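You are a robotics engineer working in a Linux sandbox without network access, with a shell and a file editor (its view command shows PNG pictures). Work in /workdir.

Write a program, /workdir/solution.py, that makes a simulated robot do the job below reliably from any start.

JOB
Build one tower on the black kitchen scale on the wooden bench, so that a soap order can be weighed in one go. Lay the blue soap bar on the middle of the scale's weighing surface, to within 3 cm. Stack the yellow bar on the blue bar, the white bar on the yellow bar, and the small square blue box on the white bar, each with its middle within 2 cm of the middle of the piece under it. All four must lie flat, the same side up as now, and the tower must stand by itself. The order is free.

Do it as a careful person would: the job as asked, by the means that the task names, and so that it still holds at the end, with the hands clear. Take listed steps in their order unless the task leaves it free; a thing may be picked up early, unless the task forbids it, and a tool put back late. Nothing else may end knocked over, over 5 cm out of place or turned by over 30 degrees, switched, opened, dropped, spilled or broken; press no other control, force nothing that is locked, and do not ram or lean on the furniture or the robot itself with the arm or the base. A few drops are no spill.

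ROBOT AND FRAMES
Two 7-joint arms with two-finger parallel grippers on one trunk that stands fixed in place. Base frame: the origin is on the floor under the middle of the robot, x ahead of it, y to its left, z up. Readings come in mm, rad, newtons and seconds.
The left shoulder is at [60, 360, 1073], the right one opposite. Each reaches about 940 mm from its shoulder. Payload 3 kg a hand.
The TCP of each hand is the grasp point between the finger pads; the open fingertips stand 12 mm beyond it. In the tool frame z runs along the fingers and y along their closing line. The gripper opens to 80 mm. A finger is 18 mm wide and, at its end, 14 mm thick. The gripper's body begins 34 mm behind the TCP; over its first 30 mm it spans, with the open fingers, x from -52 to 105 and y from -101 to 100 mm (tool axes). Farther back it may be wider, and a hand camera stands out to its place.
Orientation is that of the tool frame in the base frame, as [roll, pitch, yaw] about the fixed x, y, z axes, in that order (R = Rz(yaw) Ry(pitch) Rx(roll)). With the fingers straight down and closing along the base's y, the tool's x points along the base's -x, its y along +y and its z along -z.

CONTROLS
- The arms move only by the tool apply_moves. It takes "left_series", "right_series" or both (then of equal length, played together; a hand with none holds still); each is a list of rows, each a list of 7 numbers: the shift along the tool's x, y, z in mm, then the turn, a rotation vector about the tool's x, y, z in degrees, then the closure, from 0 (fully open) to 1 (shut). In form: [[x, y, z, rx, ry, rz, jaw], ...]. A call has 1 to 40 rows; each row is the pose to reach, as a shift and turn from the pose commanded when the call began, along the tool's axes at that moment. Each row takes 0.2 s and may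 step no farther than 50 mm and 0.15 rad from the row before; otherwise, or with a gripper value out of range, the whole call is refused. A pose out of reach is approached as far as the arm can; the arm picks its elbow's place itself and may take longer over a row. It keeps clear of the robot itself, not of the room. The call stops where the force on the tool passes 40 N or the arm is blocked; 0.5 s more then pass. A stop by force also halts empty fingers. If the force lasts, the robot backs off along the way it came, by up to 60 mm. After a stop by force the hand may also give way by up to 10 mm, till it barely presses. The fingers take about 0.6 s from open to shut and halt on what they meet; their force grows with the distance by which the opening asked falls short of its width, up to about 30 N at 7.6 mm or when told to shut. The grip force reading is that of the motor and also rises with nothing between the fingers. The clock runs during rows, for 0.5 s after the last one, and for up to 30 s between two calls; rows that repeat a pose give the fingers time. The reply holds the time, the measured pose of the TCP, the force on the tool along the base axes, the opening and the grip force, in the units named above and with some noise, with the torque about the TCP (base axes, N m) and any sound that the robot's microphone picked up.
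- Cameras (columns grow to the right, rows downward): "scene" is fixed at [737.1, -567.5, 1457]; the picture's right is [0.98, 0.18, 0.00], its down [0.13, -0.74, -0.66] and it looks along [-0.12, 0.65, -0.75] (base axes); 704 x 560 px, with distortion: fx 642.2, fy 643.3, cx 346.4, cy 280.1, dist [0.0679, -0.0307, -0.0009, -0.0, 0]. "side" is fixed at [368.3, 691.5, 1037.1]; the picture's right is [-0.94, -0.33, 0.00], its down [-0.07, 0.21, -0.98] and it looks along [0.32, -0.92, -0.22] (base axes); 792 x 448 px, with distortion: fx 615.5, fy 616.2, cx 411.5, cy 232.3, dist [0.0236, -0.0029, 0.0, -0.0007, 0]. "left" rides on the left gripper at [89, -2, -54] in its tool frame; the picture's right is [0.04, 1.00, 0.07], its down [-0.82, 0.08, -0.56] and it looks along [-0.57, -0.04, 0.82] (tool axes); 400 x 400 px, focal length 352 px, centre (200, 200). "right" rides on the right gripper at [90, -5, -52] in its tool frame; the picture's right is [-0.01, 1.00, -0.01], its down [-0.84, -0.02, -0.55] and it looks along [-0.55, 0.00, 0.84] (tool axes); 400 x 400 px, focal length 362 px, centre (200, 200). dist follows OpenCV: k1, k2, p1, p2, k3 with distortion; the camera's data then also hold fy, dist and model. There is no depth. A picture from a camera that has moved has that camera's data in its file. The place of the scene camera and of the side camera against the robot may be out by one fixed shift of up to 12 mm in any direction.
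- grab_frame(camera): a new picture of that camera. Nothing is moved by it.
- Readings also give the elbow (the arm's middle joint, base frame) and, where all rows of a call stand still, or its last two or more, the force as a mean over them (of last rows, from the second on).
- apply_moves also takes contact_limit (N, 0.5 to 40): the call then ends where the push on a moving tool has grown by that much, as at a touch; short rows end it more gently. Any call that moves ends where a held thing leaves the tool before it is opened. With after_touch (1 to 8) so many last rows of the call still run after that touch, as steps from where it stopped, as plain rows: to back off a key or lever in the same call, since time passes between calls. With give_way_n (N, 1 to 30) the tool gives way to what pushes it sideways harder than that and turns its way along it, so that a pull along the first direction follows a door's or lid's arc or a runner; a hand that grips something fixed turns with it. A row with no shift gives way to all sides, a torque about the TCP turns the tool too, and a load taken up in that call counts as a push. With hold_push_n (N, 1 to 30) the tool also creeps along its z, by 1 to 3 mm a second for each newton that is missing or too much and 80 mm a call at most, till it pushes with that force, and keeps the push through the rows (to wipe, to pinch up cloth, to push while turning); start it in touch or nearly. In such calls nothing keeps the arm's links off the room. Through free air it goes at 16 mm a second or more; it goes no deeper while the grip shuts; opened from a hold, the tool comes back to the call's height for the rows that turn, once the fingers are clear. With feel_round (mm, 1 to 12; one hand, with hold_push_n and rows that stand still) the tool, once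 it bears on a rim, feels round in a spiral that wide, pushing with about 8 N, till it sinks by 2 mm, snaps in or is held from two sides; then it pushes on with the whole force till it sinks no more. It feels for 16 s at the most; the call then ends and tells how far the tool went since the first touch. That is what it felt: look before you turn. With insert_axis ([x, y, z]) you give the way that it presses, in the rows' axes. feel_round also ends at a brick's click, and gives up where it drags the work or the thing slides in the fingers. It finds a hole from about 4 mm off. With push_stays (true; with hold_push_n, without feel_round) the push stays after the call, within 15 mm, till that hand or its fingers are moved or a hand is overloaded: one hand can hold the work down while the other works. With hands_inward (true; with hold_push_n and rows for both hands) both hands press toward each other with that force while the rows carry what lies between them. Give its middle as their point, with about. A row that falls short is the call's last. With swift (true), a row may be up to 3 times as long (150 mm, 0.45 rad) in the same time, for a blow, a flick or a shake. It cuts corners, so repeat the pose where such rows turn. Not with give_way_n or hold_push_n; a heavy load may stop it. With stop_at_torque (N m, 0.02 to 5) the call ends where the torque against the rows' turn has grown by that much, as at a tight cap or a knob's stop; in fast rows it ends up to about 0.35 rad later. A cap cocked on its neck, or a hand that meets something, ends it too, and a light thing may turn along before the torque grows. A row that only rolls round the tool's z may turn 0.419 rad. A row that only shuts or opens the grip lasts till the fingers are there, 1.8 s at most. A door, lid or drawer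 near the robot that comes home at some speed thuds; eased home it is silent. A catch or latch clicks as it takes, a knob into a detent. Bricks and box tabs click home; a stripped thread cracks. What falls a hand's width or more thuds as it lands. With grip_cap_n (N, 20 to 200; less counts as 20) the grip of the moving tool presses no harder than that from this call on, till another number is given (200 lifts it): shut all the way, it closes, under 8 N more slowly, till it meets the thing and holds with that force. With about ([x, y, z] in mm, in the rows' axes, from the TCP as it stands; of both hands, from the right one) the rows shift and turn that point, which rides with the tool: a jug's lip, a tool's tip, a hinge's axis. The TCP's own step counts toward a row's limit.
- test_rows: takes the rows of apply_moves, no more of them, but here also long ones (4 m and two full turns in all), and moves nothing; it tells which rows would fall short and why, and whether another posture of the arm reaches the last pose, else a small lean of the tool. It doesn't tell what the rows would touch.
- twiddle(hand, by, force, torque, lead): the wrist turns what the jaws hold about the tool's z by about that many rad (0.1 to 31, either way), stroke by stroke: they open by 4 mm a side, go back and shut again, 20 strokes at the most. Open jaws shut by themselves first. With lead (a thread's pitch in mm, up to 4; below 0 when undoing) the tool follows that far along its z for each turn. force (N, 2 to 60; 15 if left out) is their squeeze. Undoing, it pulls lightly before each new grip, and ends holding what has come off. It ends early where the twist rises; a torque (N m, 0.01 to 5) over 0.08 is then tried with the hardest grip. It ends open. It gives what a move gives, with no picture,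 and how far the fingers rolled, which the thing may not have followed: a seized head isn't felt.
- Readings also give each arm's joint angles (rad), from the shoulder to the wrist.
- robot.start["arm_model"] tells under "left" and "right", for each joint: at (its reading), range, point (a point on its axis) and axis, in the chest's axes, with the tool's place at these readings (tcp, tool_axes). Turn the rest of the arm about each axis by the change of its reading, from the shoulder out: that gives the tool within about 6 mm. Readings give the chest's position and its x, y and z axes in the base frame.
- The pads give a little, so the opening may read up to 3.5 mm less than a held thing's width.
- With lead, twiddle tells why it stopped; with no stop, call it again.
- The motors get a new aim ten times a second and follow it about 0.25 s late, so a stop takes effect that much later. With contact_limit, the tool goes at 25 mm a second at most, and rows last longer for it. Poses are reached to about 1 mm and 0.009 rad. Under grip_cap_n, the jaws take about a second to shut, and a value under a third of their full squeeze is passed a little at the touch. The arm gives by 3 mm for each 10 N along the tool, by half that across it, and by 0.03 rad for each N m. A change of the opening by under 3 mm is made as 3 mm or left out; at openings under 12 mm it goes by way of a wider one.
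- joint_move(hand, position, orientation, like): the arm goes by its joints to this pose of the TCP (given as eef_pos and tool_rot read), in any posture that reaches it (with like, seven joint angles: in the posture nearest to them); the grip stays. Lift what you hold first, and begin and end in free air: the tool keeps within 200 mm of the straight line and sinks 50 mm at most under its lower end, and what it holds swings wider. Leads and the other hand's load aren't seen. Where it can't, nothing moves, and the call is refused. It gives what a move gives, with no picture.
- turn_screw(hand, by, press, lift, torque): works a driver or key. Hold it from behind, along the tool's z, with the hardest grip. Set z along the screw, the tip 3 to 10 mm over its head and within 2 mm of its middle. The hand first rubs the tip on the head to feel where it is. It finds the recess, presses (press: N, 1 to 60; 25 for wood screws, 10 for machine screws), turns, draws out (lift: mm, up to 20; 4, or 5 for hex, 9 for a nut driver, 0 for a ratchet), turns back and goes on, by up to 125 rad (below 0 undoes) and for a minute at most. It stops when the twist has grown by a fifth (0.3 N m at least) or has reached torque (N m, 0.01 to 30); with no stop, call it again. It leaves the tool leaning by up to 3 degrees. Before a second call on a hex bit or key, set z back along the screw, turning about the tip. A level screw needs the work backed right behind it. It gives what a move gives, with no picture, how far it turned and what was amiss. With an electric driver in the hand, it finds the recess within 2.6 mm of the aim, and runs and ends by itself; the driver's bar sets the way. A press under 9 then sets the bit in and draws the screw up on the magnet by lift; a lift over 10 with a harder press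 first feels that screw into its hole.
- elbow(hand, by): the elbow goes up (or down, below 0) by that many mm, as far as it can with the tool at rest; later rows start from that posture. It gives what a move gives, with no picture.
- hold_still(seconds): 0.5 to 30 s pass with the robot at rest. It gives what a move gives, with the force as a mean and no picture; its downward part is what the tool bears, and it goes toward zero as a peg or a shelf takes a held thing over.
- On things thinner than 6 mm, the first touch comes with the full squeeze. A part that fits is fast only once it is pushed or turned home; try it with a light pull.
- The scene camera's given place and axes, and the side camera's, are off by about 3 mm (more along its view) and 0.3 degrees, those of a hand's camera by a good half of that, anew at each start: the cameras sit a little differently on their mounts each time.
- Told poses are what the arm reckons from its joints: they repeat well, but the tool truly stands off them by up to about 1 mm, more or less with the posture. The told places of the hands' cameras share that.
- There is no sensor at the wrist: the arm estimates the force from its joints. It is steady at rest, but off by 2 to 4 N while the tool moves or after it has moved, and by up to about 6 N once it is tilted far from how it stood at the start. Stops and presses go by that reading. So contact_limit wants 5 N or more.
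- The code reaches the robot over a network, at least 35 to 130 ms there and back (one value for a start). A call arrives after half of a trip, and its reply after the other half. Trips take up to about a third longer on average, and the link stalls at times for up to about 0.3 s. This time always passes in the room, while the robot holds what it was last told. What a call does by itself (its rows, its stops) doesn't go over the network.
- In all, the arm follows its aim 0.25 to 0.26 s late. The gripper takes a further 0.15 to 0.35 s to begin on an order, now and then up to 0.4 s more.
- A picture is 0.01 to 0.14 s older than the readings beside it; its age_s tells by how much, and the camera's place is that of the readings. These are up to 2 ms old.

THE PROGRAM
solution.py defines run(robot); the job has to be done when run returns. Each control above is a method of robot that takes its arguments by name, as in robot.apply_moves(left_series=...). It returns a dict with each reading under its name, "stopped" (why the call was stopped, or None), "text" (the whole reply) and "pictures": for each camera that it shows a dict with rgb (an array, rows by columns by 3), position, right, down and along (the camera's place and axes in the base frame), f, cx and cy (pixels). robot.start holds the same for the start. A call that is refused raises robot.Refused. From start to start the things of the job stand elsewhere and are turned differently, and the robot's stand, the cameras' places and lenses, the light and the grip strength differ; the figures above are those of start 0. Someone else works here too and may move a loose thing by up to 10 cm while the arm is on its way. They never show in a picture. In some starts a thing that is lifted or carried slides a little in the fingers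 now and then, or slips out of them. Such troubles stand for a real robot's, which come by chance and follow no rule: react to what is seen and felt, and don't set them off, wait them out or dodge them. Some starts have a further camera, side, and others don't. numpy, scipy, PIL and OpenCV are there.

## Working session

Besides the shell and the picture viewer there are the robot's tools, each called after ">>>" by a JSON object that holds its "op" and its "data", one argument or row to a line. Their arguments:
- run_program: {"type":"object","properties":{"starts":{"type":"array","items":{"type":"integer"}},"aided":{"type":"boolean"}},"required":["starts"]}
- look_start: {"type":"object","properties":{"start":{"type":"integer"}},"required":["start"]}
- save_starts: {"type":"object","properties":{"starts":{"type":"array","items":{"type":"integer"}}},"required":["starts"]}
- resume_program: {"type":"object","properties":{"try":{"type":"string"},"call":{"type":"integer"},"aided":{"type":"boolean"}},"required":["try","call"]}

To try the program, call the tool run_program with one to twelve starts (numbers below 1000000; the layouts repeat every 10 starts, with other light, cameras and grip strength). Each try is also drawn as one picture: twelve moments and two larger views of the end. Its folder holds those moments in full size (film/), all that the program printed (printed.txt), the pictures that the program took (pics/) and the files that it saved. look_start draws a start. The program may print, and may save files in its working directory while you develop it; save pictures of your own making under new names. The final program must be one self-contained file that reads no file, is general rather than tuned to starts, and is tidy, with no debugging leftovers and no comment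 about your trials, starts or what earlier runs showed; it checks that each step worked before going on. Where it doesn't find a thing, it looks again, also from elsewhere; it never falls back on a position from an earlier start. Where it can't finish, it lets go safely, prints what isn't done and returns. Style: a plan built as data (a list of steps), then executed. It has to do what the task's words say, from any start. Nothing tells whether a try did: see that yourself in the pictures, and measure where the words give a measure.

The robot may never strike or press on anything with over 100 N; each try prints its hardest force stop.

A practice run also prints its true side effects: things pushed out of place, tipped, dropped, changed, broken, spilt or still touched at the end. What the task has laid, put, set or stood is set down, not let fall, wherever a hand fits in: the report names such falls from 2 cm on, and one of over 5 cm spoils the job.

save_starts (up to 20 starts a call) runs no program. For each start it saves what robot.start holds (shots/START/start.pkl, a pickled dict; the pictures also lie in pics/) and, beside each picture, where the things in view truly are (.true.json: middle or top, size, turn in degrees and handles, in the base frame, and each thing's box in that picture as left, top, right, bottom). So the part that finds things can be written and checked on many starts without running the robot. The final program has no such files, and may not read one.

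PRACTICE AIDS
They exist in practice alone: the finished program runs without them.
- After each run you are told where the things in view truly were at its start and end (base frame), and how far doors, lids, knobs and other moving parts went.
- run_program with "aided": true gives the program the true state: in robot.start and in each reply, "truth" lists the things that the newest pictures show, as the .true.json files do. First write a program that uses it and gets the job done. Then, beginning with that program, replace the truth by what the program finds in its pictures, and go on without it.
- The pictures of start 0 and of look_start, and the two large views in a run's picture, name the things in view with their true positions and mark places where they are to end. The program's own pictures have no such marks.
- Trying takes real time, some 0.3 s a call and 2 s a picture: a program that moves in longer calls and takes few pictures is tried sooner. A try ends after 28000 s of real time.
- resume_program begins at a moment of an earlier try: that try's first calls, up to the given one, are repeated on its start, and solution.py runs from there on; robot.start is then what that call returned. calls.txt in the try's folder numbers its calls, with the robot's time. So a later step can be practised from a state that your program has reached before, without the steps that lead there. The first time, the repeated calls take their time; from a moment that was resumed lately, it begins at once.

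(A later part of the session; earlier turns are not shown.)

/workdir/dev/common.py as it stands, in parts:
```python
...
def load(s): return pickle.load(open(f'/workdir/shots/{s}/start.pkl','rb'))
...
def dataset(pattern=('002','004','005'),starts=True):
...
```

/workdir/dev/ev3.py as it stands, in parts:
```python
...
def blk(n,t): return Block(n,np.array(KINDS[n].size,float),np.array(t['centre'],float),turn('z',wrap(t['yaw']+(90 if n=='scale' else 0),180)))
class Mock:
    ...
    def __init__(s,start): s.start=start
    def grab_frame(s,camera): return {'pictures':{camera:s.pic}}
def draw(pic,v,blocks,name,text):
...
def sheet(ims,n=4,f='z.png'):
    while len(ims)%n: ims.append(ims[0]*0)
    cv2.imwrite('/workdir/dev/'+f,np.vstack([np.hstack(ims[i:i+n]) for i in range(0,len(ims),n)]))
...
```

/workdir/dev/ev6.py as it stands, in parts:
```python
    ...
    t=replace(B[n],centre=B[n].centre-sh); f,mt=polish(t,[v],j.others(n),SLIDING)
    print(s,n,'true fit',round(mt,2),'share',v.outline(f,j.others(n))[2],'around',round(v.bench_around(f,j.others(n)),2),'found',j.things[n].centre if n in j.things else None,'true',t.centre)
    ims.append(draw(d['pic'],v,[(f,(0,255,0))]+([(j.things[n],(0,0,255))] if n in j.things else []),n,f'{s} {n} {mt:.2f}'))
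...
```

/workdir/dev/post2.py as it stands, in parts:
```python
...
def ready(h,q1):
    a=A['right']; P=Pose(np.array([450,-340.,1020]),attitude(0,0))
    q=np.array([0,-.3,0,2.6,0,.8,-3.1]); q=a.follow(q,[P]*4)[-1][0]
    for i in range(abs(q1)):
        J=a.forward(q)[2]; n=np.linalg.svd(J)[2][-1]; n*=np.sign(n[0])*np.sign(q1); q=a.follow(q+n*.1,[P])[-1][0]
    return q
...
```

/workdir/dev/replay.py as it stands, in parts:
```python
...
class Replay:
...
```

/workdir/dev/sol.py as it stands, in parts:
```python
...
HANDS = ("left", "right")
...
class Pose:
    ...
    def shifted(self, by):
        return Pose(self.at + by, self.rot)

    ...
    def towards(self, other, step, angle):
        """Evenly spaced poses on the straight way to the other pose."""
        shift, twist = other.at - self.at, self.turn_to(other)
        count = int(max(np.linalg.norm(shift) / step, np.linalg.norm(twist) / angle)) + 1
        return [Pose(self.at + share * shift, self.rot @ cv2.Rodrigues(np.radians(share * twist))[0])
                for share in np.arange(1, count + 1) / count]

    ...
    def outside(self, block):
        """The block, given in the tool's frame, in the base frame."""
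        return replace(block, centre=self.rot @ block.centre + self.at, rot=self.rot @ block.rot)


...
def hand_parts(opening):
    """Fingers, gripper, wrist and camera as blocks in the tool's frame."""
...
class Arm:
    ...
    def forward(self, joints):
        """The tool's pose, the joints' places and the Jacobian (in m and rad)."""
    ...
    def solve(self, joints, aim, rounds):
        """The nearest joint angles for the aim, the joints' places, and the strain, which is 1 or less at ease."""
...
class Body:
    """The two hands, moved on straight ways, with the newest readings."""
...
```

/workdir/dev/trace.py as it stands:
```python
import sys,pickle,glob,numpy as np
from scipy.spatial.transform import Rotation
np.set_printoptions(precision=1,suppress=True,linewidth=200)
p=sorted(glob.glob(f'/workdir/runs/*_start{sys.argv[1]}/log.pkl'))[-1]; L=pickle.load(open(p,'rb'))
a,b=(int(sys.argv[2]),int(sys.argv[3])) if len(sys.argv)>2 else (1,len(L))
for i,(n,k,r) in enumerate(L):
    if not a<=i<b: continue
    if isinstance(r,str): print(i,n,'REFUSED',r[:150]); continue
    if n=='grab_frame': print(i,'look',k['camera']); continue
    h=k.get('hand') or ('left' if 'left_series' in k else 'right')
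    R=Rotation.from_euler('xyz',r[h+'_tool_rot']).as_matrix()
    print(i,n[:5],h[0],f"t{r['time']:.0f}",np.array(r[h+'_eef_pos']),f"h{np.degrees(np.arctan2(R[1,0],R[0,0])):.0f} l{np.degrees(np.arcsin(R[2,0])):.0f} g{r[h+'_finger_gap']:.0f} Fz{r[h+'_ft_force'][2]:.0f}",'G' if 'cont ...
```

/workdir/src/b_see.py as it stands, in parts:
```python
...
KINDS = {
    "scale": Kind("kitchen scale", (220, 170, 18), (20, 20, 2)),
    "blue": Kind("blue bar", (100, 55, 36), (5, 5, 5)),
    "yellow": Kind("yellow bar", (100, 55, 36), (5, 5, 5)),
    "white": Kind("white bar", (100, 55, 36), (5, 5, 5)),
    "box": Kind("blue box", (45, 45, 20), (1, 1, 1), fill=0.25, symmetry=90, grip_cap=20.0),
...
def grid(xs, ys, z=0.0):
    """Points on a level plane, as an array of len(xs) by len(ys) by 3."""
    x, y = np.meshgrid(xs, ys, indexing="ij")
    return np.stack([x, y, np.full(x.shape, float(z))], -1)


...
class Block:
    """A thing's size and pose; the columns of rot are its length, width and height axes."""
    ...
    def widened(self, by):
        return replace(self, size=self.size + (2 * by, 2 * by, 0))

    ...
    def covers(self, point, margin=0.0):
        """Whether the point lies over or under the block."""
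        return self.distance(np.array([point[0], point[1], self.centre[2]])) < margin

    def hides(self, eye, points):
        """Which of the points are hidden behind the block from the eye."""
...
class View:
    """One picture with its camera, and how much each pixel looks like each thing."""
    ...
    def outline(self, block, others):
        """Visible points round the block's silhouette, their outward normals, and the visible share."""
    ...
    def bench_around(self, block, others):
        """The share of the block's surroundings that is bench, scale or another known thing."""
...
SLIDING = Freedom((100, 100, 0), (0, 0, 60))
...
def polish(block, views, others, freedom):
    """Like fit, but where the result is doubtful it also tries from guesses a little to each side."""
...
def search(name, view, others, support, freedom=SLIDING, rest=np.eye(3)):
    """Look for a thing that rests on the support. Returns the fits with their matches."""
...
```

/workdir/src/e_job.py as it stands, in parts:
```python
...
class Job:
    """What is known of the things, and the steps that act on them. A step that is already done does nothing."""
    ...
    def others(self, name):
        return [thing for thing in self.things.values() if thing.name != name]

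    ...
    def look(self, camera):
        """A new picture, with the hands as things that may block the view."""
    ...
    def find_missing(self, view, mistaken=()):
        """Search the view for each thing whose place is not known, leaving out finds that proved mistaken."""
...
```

View /workdir/dev/z.png

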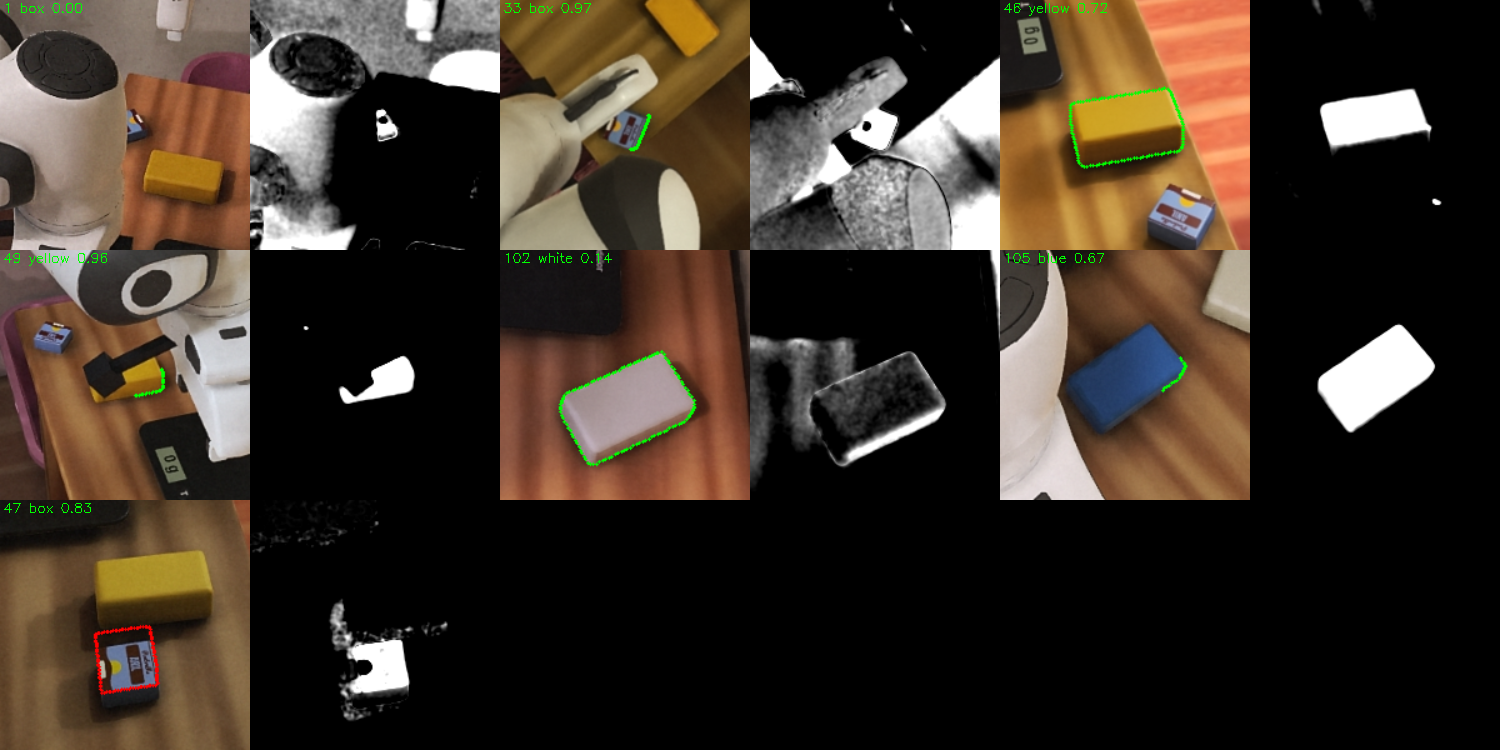

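```bash
cd /workdir/dev; python3 - <<'E'
import pickle,glob,collections,re
import numpy as np
L=pickle.load(open('/workdir/runs/008_start104/log.pkl','rb'))
for i in (11,12,13,14):
    n,k,r=L[i]; print(i,n,{a:(b if a.endswith('limit') else (len(b),np.round(b[-1],1))) for a,b in k.items()} if n=='apply_moves' else k); print(r['text'][:900]); print()
C=collections.Counter()
for p in sorted(glob.glob('/workdir/runs/00[78]*/log.pkl')):
    for n,k,r in pickle.load(open(p,'rb')):
        if isinstance(r,dict) and r.get('stopped'): C[re.sub(r'[-\d.]+','#',r['stopped'])]+=1
for c in C.items(): print(c)
E
python3 trace.py 106 1 42
```

```text
11 apply_moves {'right_series': (5, array([  6.9,  19. , 120.8,  -0.2,  -0.4,  -0.4,   0. ]))}
time: 23.5
left_eef_pos: [448.9, 391.6, 1021.9]
left_tool_rot: [3.14, -0.002, 0.122]
left_ft_force: [0.1, 0.3, 0.8]
left_torque: [-0.02, -0.11, -0.11]
left_finger_gap: 80.0
left_gripper_force: 0.0
left_joint angles: [-0.07, -0.421, -0.01, 2.641, -0.003, 0.92, -3.098]
left_elbow: [6.1, 357.0, 1395.0]
right_eef_pos: [795.7, -139.6, 812.2]
right_tool_rot: [3.138, -0.347, 0.002]
right_ft_force: [0.0, -0.3, -0.8]
right_torque: [-0.26, -0.04, -0.02]
right_finger_gap: 80.0
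right_gripper_force: 0.1
right_joint angles: [0.613, 0.942, -0.367, 1.497, 0.354, 0.436, -3.004]
right_elbow: [323.0, -210.8, 1195.9]
right joints allow a turn about the tool's z of: [5.411, -1.222]
chest position: [0.1, 0.2, 1073.1]
chest axes: [[1.0, 0.0, 0.0001], [0.0, 1.0, -0.0001], [-0.0001, 0.0001, 1.0]]

12 apply_moves {'right_series': (33, array([-16.4,  -1. ,  46.5,   0.2,   0.1,   0.1,   0. ])), 'contact_limit': 6}
time: 28.3
left_eef_pos: [449.0, 391.5, 1021.9]
left_tool_rot: [3.14, -0.002, 0.122]
left_ft_force: [0.2, 0.3, 0.8]
left_torque: [-0.02, -0.1, -0.11]
left_finger_gap: 80.0
left_gripper_force: 0.0
left_joint angles: [-0.07, -0.421, -0.012, 2.641, -0.003, 0.922, -3.098]
left_elbow: [7.0, 357.0, 1395.0]
right_eef_pos: [796.1, -139.6, 784.6]
right_tool_rot: [3.14, -0.347, 0.002]
right_ft_force: [-1.6, 0.1, 0.0]
right_torque: [-0.4, -0.19, -0.11]
right_finger_gap: 80.0
right_gripper_force: 0.0
right_joint angles: [0.59, 0.997, -0.34, 1.468, 0.351, 0.405, -2.998]
right_elbow: [330.9, -212.0, 1178.9]
right joints allow a turn about the tool's z of: [5.411, -1.396]
chest position: [0.1, 0.1, 1073.1]
chest axes: [[1.0, 0.0, 0.0001], [0.0, 1.0, 0.0], [-0.0001, 0.0, 1.0]]
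stops so far: 1, the hardest at 40 N
stopped in row 21 (right hand): the force on the tool passed its limit at 40 N (the reading

13 apply_moves {'right_series': (15, array([-7.4, -0.8, 20.4,  0.1,  0.1,  0.1,  0. ])), 'contact_limit': 6}
time: 29.6
left_eef_pos: [449.1, 391.5, 1021.9]
left_tool_rot: [3.14, 0.0, 0.122]
left_ft_force: [0.7, 0.2, 0.7]
left_torque: [0.0, -0.06, -0.06]
left_finger_gap: 80.0
left_gripper_force: 0.0
left_joint angles: [-0.07, -0.421, -0.012, 2.641, -0.003, 0.922, -3.098]
left_elbow: [5.9, 357.0, 1395.1]
right_eef_pos: [796.1, -139.4, 784.4]
right_tool_rot: [3.14, -0.347, 0.002]
right_ft_force: [-1.7, -0.5, -0.6]
right_torque: [-0.34, -0.23, -0.23]
right_finger_gap: 80.0
right_gripper_force: 0.0
right_joint angles: [0.588, 0.997, -0.339, 1.468, 0.346, 0.403, -2.997]
right_elbow: [330.9, -212.0, 1178.9]
right joints allow a turn about the tool's z of: [5.411, -1.396]
chest position: [0.2, 0.1, 1073.1]
chest axes: [[1.0, 0.0, 0.0], [0.0, 1.0, 0.0], [0.0, 0.0, 1.0]]
stops so far: 1, the hardest at 40 N
stopped in row 4 (right hand): the force on the tool changed by as much as was asked; the command

14 apply_moves {'right_series': (4, array([  0. ,  -0. , -69.9,   0. ,   0. ,   0. ,   0. ]))}
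time: 31.0
left_eef_pos: [449.2, 391.5, 1021.8]
left_tool_rot: [3.14, 0.0, 0.122]
left_ft_force: [0.1, 0.1, 0.4]
left_torque: [0.04, -0.08, -0.03]
left_finger_gap: 80.0
left_gripper_force: 0.1
left_joint angles: [-0.07, -0.421, -0.012, 2.639, -0.003, 0.922, -3.098]
left_elbow: [7.1, 357.0, 1394.9]
right_eef_pos: [771.8, -139.5, 849.6]
right_tool_rot: [3.138, -0.347, 0.002]
right_ft_force: [-0.3, 0.4, -2.1]
right_torque: [-0.41, -0.13, -0.09]
right_finger_gap: 80.0
right_gripper_force: 0.0
right_joint angles: [0.644, 0.801, -0.372, 1.646, 0.298, 0.424, -2.974]
right_elbow: [301.9, -215.7, 1238.0]
right joints allow a turn about the tool's z of: [5.411, -1.396]
chest position: [0.4, 0.1, 1073.1]
chest axes: [[1.0, 0.0, -0.0002], [0.0, 1.0, 0.0], [0.0002, 0.0, 1.0]]
stops so far: 1, the hardest at 40 N

("stopped in row # (right hand): the force on the tool changed by as much as was asked; the commanded pose now lies on the row's line, as far along as the tool got", 86)
("stopped in row # (left hand): the force on the tool changed by as much as was asked; the commanded pose now lies on the row's line, as far along as the tool got", 52)
('stopped in row # (right hand): the held thing left the tool; the commanded pose is now the measured one', 10)
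('stopped in row # (right hand): the force on the tool passed its limit at # N (the readings are from after the stop); the commanded pose is now the measured one', 1)
('stopped in row # (left hand): the held thing left the tool; the commanded pose is now the measured one', 2)
1 apply l t2 [ 449.3  391.5 1022. ] h-180 l-0 g80 Fz1   
2 joint l t7 [ 449.3  391.  1022. ] h7 l0 g80 Fz2  [-0.1 -0.4 -0.   2.6 -0.   0.9 -3.1] 
3 apply r t8 [ 449.7 -391.4 1021.1] h180 l-0 g80 Fz-1   
4 joint r t13 [ 449.4 -391.2 1022.1] h-7 l0 g80 Fz-1  [-0.1 -0.4 -0.   2.6 -0.   0.9 -3.1] 
5 look scene
6 joint r t18 [ 449.5 -391.3 1022.3] h-7 l0 g80 Fz-0  [ 0.6 -0.5 -0.7  2.6 -0.4  1.  -2.8] 
7 apply r t21 [ 523.4  -96.5 1002.1] h0 l20 g80 Fz-1   
8 look right
9 apply r t24 [ 449.2 -391.3 1021.7] h0 l0 g80 Fz-1   
10 joint r t26 [ 449.5 -391.5 1022. ] h-7 l0 g80 Fz0  [-0.1 -0.4 -0.   2.6 -0.   0.9 -3.1] 
11 joint r t28 [ 449.1 -391.1 1021.9] h-7 l0 g80 Fz0  [ 0.6 -0.5 -0.7  2.6 -0.4  1.  -2.8] 
12 apply r t31 [ 695.4  -96.7 1001.9] h0 l20 g80 Fz1   
13 look right
14 apply r t34 [ 448.1 -391.2 1020.8] h-0 l0 g80 Fz-0   
15 joint r t36 [ 449.5 -391.5 1021.8] h-7 l0 g80 Fz0  [-0.1 -0.4 -0.   2.6 -0.   0.9 -3.1] 
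16 joint l t38 [ 449.3  391.5 1022.4] h7 l0 g80 Fz1  [ 0.6 -0.5 -0.7  2.6 -0.4  1.  -2.8] 
17 apply l t41 [ 525.   122.7 1000.7] h0 l20 g80 Fz3   
18 look left
19 apply l t43 [ 448.9  390.8 1022.2] h-0 l0 g80 Fz-0   
20 joint l t45 [ 449.3  391.  1022.2] h7 l0 g80 Fz2  [-0.1 -0.4 -0.   2.6 -0.   0.9 -3.1] 
21 joint l t47 [ 449.5  391.3 1022.3] h7 l0 g80 Fz2  [ 0.6 -0.5 -0.7  2.6 -0.4  1.  -2.8] 
22 apply l t50 [ 693.7  122.4 1000.9] h-0 l20 g80 Fz2   
23 look left
24 apply l t53 [ 449.3  390.9 1020.4] h-1 l0 g80 Fz2   
25 joint l t55 [ 449.2  390.8 1022.1] h7 l0 g80 Fz3  [-0.1 -0.4 -0.   2.6 -0.   0.9 -3.1] 
26 joint r t57 [ 449.2 -391.4 1021.8] h-7 l0 g80 Fz0  [ 0.6 -0.5 -0.7  2.6 -0.4  1.  -2.8] 
27 apply r t59 [ 525.5 -316.4 1002.7] h-0 l20 g80 Fz-0   
28 look right
29 apply r t60 [ 449.3 -392.  1021.2] h0 l0 g80 Fz0   
30 joint r t62 [ 449.7 -391.5 1021.3] h-7 l0 g80 Fz1  [-0.1 -0.4 -0.   2.6 -0.   0.9 -3.1] 
31 joint r t64 [ 449.6 -391.7 1022.2] h-7 l0 g80 Fz1  [ 0.4 -0.5 -0.5  2.6 -0.3  0.9 -2.9] 
32 apply r t66 [ 695.3 -317.5 1000.9] h-0 l20 g80 Fz-1   
33 look right
34 apply r t69 [ 448.9 -392.2 1020.9] h-0 l0 g80 Fz-1   
35 joint r t70 [ 449.1 -391.5 1021.7] h-7 l0 g80 Fz0  [-0.1 -0.4 -0.   2.6  0.   0.9 -3.1] 
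36 joint r t72 [ 449.5 -391.4 1022. ] h-7 l0 g80 Fz1  [ 0.6 -0.5 -0.7  2.6 -0.4  1.  -2.8] 
37 apply r t76 [ 678.8  -97.5 1000.2] h0 l20 g80 Fz-0   
38 look right
39 apply r t77 [710.8 -99.2 916.3] h0 l20 g80 Fz0   
40 look right
41 apply r t79 [760.8 -86.5 800.9] h0 l20 g80 Fz-0   
```

```bash
cd /workdir/dev; cat > ev7.py <<'E'
# first scene picture of a logged try against the truth of the saved start
from ev3 import *
from replay import Replay
ims=[]
for a in sys.argv[1:]:
    s,n=a.split(':'); L=Replay(int(s)).L; i=[k for k,l in enumerate(L) if l[0]=='grab_frame'][0]
    W=[d for d in dataset(pattern=()) if d['run']=='s'+s][0]['W']
    m=Mock(L[0][2]); m.pic=L[i][2]['pictures']['scene']; j=Job(m); j.body.state=L[i-1][2]; v=j.look('scene'); j.find_missing(v)
    B={k:blk(k,W[k]) for k in KINDS}; sh=B['scale'].centre-j.things['scale'].centre
    t=replace(B[n],centre=B[n].centre-sh); f,mt=polish(t,[v],j.others(n),SLIDING)
    print(s,n,'true fit',round(mt,2),'share',v.outline(f,j.others(n))[2],'around',round(v.bench_around(f,j.others(n)),2),'found',j.things[n].centre if n in j.things else None,'true',t.centre,j.bench.covers(t.centre,10),j.bench.size)
    for b,mm in search(n,v,j.others(n),j.bench): print('   ',b.centre,round(mm,2),round(v.bench_around(b,j.others(n)),2))
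    ims.append(np.hstack([m.pic['rgb'][...,::-1],cv2.cvtColor((v.maps[n]*255).astype(np.uint8),cv2.COLOR_GRAY2BGR)]))
ims=[cv2.resize(i,(1408,560)) for i in ims]; sheet(ims,1)
E
python3 ev7.py 106:white 102:white
```

```text
106 white true fit 0.0 share 0.0 around 0.0 found None true [ 815.24 -287.95  765.98] True [666.65 900.    20.  ]
    [1011.38  244.98  765.98] 0.09 0.25
    [482.31 278.9  765.98] 0.11 0.15
    [ 633.12 -119.19  765.98] 0.04 1.0
    [714.21 344.51 765.98] 0.44 0.33
102 white true fit 0.03 share 1.0 around 1.0 found [914.67 360.55 759.99] true [ 876.37 -233.1   759.99] True [499.67 900.    20.  ]
    [914.67 360.55 759.99] 0.68 0.5
    [704.09 -91.2  759.99] 0.06 1.0
    [ 637.42 -325.11  759.99] 0.08 0.95
    [ 874.64 -230.77  759.99] 0.03 1.0
```

View /workdir/dev/z.png

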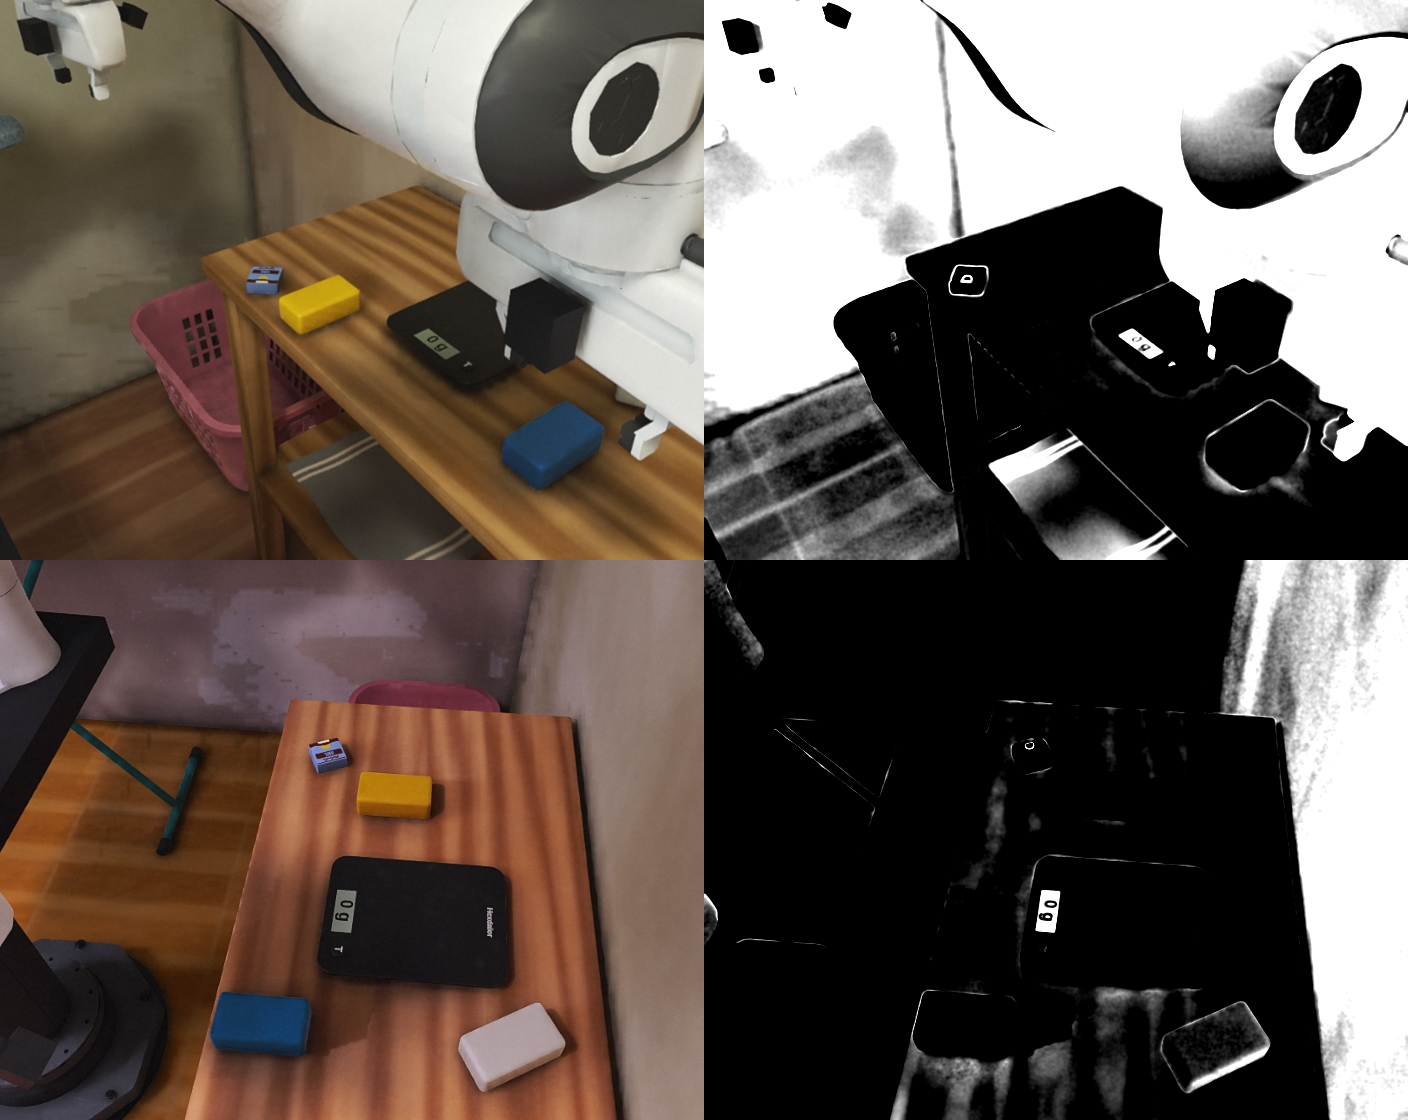

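```bash
cd /workdir/dev; cat > occ.py <<'E'
from ev3 import *
D=[d for d in dataset(pattern=()) if d['cam']=='scene']
rows=[]
for d in D:
    b=Body(Mock(d['state'])); v=View(d['pic']); B={n:blk(n,d['W'][n]) for n in KINDS}
    v.blockers=[b.arms[h].ready.outside(p.widened(4)) for h in HANDS for p in hand_parts(80.)]
    sh=[v.outline(B[n],())[2] for n in KINDS]
    v.blockers=[]; sh0=[v.outline(B[n],())[2] for n in KINDS]
    rows.append([int(d['run'][1:]),*v.eye,*sh,min(sh0)])
    if min(sh)<.95: print(d['run'],v.eye,np.array(sh),np.array(sh0))
R=np.array(rows); print(np.percentile(R[:,1:4],[0,5,25,50,75,95,100],axis=0))
for k in range(10): print(k,R[R[:,0]%10==k][:,1:4].min(0),R[R[:,0]%10==k][:,1:4].max(0))
print(sum('side' in d['state']['pictures'] for d in D),len(D))
S=np.array([d['state']['pictures']['side']['position'] for d in D if 'side' in d['state']['pictures']]); print(np.percentile(S,[0,5,50,95,100],axis=0))
E
python3 occ.py
```

```text
s19 [ 634.9 -909.1 1576.6] [1.   0.83 1.   1.   1.  ] [1. 1. 1. 1. 1.]
s27 [ 209.8 -573.9 1320.8] [0.24 0.69 1.   0.   1.  ] [1. 1. 1. 1. 1.]
s28 [ 498.3  694.1 1283.7] [0.81 0.66 1.   1.   1.  ] [1. 1. 1. 1. 1.]
s49 [ 397.8 -814.7 1660.4] [0.91 0.05 0.48 1.   0.16] [1. 1. 1. 1. 1.]
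s61 [ 551.9  626.9 1343.6] [1.   1.   1.   1.   0.78] [1. 1. 1. 1. 1.]
s86 [  26.6 -853.1 1455.2] [0.34 1.   1.   1.   1.  ] [1. 1. 1. 1. 1.]
s91 [ 554.1  779.3 1711.3] [1.   1.   1.   1.   0.46] [1. 1. 1. 1. 1.]
s98 [ 505.1  668.5 1829.4] [1. 1. 1. 1. 0.] [1. 1. 1. 1. 1.]
s105 [ 416.  -414.  1559.2] [1.   0.54 1.   1.   1.  ] [1. 1. 1. 1. 1.]
s106 [ 148.7 -560.5 1310.4] [0.47 1.   1.   0.   1.  ] [1. 1. 1. 1. 1.]
[[   26.6  -1137.4   1283.7 ]
 [  455.4   -914.22  1307.1 ]
 [  692.9   -649.2   1372.2 ]
 [  748.7   -534.7   1460.5 ]
 [  810.1    493.7   1543.5 ]
 [  896.28   658.02  1762.4 ]
 [ 1056.9    780.5   2129.6 ]]
0 [ 687.4 -935.5 1285.3] [1056.9  643.3 2129.6]
1 [  551.9 -1137.4  1336.6] [ 957.8  779.3 1882.8]
2 [ 626. -772. 1286.] [ 850.   553.3 1772. ]
3 [ 449.7 -904.2 1329.7] [ 895.6  615.8 1825.3]
4 [  459.2 -1087.7  1316.6] [ 892.9  780.5 1826.9]
5 [ 416.  -927.3 1371.4] [ 975.3  519.1 1559.2]
6 [  26.6 -853.1 1305.7] [ 823.9  602.8 1543.5]
7 [ 209.8 -665.1 1306.5] [ 854.9  668.4 1551.8]
8 [ 498.3 -778.5 1283.7] [1001.7  694.1 1829.4]
9 [ 397.8 -909.1 1312.8] [ 844.3  666.  1660.4]
113 113
[[  -82.1  -1082.6   1028.9 ]
 [   62.06 -1026.44  1035.48]
 [  331.3    511.5   1119.8 ]
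 [  897.04   809.68  1306.2 ]
 [ 1104.6    911.4   1366.7 ]]
```

```bash
cd /workdir/dev; cat > occ2.py <<'E'
from ev3 import *
D=[d for d in dataset(pattern=()) if d['cam']=='scene']
def links(arm,joints):
    pose,points,_=arm.forward(joints)
    out=[Block('arm',np.array([np.linalg.norm(b-a)+130,150,150]),(a+b)/2,np.linalg.svd((b-a)[None])[2].T) for a,b in zip(points[[1,3]],points[[3,5]])]
    return out+[pose.outside(p.widened(4)) for p in hand_parts(80.)]
area=grid(np.arange(540,960,30),np.arange(-380,381,30),770).reshape(-1,3)
S=[(0,0,0),(0,0,120),(0,0,250),(-80,0,0),(-80,0,-80),(100,0,250),(0,100,0),(0,-100,0),(-80,100,0),(-80,-200,0)]
b=Body(Mock(D[0]['state']))
for h in HANDS:
    arm=b.arms[h]; sg=1 if h=='left' else -1; Ls=[]
    for s in S:
        j=arm.READY
        for aim in arm.ready.towards(arm.ready.shifted(np.array(s)*(1,sg,1)),30,5): j,_,st=arm.solve(j,aim,3)
        Ls.append(links(arm,j))
        if h=='left': print(s,j,round(st,2))
    for d in D:
        eye=np.array(d['pic']['position'])
        hid=[np.any([k.hides(eye,area) for k in l],0).mean() for l in Ls]
        if hid[0]>.05: print(h,d['run'],eye,np.array(hid))
E
python3 occ2.py
```

```text
(0, 0, 0) [-0.08 -0.42  0.    2.64  0.    0.92 -3.1 ] 0.76
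(0, 0, 120) [-0.08 -0.53  0.    2.41 -0.    1.26 -3.1 ] 0.55
(0, 0, 250) [-0.08 -0.5   0.    2.06  0.    1.59 -3.1 ] 0.55
(-80, 0, 0) [-0.09 -0.72 -0.01  2.86 -0.01  1.   -3.11] 1.65
(-80, 0, -80) [-0.09 -0.53 -0.01  2.97 -0.01  0.71 -3.11] 4.34
(100, 0, 250) [-0.07 -0.2   0.01  1.78  0.    1.56 -3.09] 0.53
(0, 100, 0) [-0.18 -0.36 -0.15  2.58 -0.06  0.91 -3.3 ] 0.85
(0, -100, 0) [ 0.03 -0.41  0.15  2.63  0.07  0.92 -2.9 ] 0.73
(-80, 100, 0) [-0.23 -0.62 -0.17  2.79 -0.12  0.97 -3.32] 1.21
(-80, -200, 0) [ 0.18 -0.58  0.32  2.74  0.21  0.97 -2.69] 1.02
left s28 [ 498.3  694.1 1283.7] [0.18 0.   0.   0.   0.   0.   0.16 0.1  0.   0.  ]
left s61 [ 551.9  626.9 1343.6] [0.06 0.11 0.   0.   0.   0.   0.03 0.07 0.   0.  ]
right s27 [ 209.8 -573.9 1320.8] [0.91 0.05 0.   0.89 0.85 0.   1.   0.62 1.   0.3 ]
right s49 [ 397.8 -814.7 1660.4] [0.19 0.27 0.24 0.01 0.   0.31 0.17 0.15 0.01 0.02]
right s86 [  26.6 -853.1 1455.2] [0.55 0.02 0.   0.68 0.69 0.   0.77 0.33 0.91 0.23]
right s105 [ 416.  -414.  1559.2] [0.09 0.37 1.   0.   0.   1.   0.   0.17 0.   0.01]
right s106 [ 148.7 -560.5 1310.4] [0.81 0.   0.   0.95 0.91 0.   0.97 0.48 1.   0.38]
```

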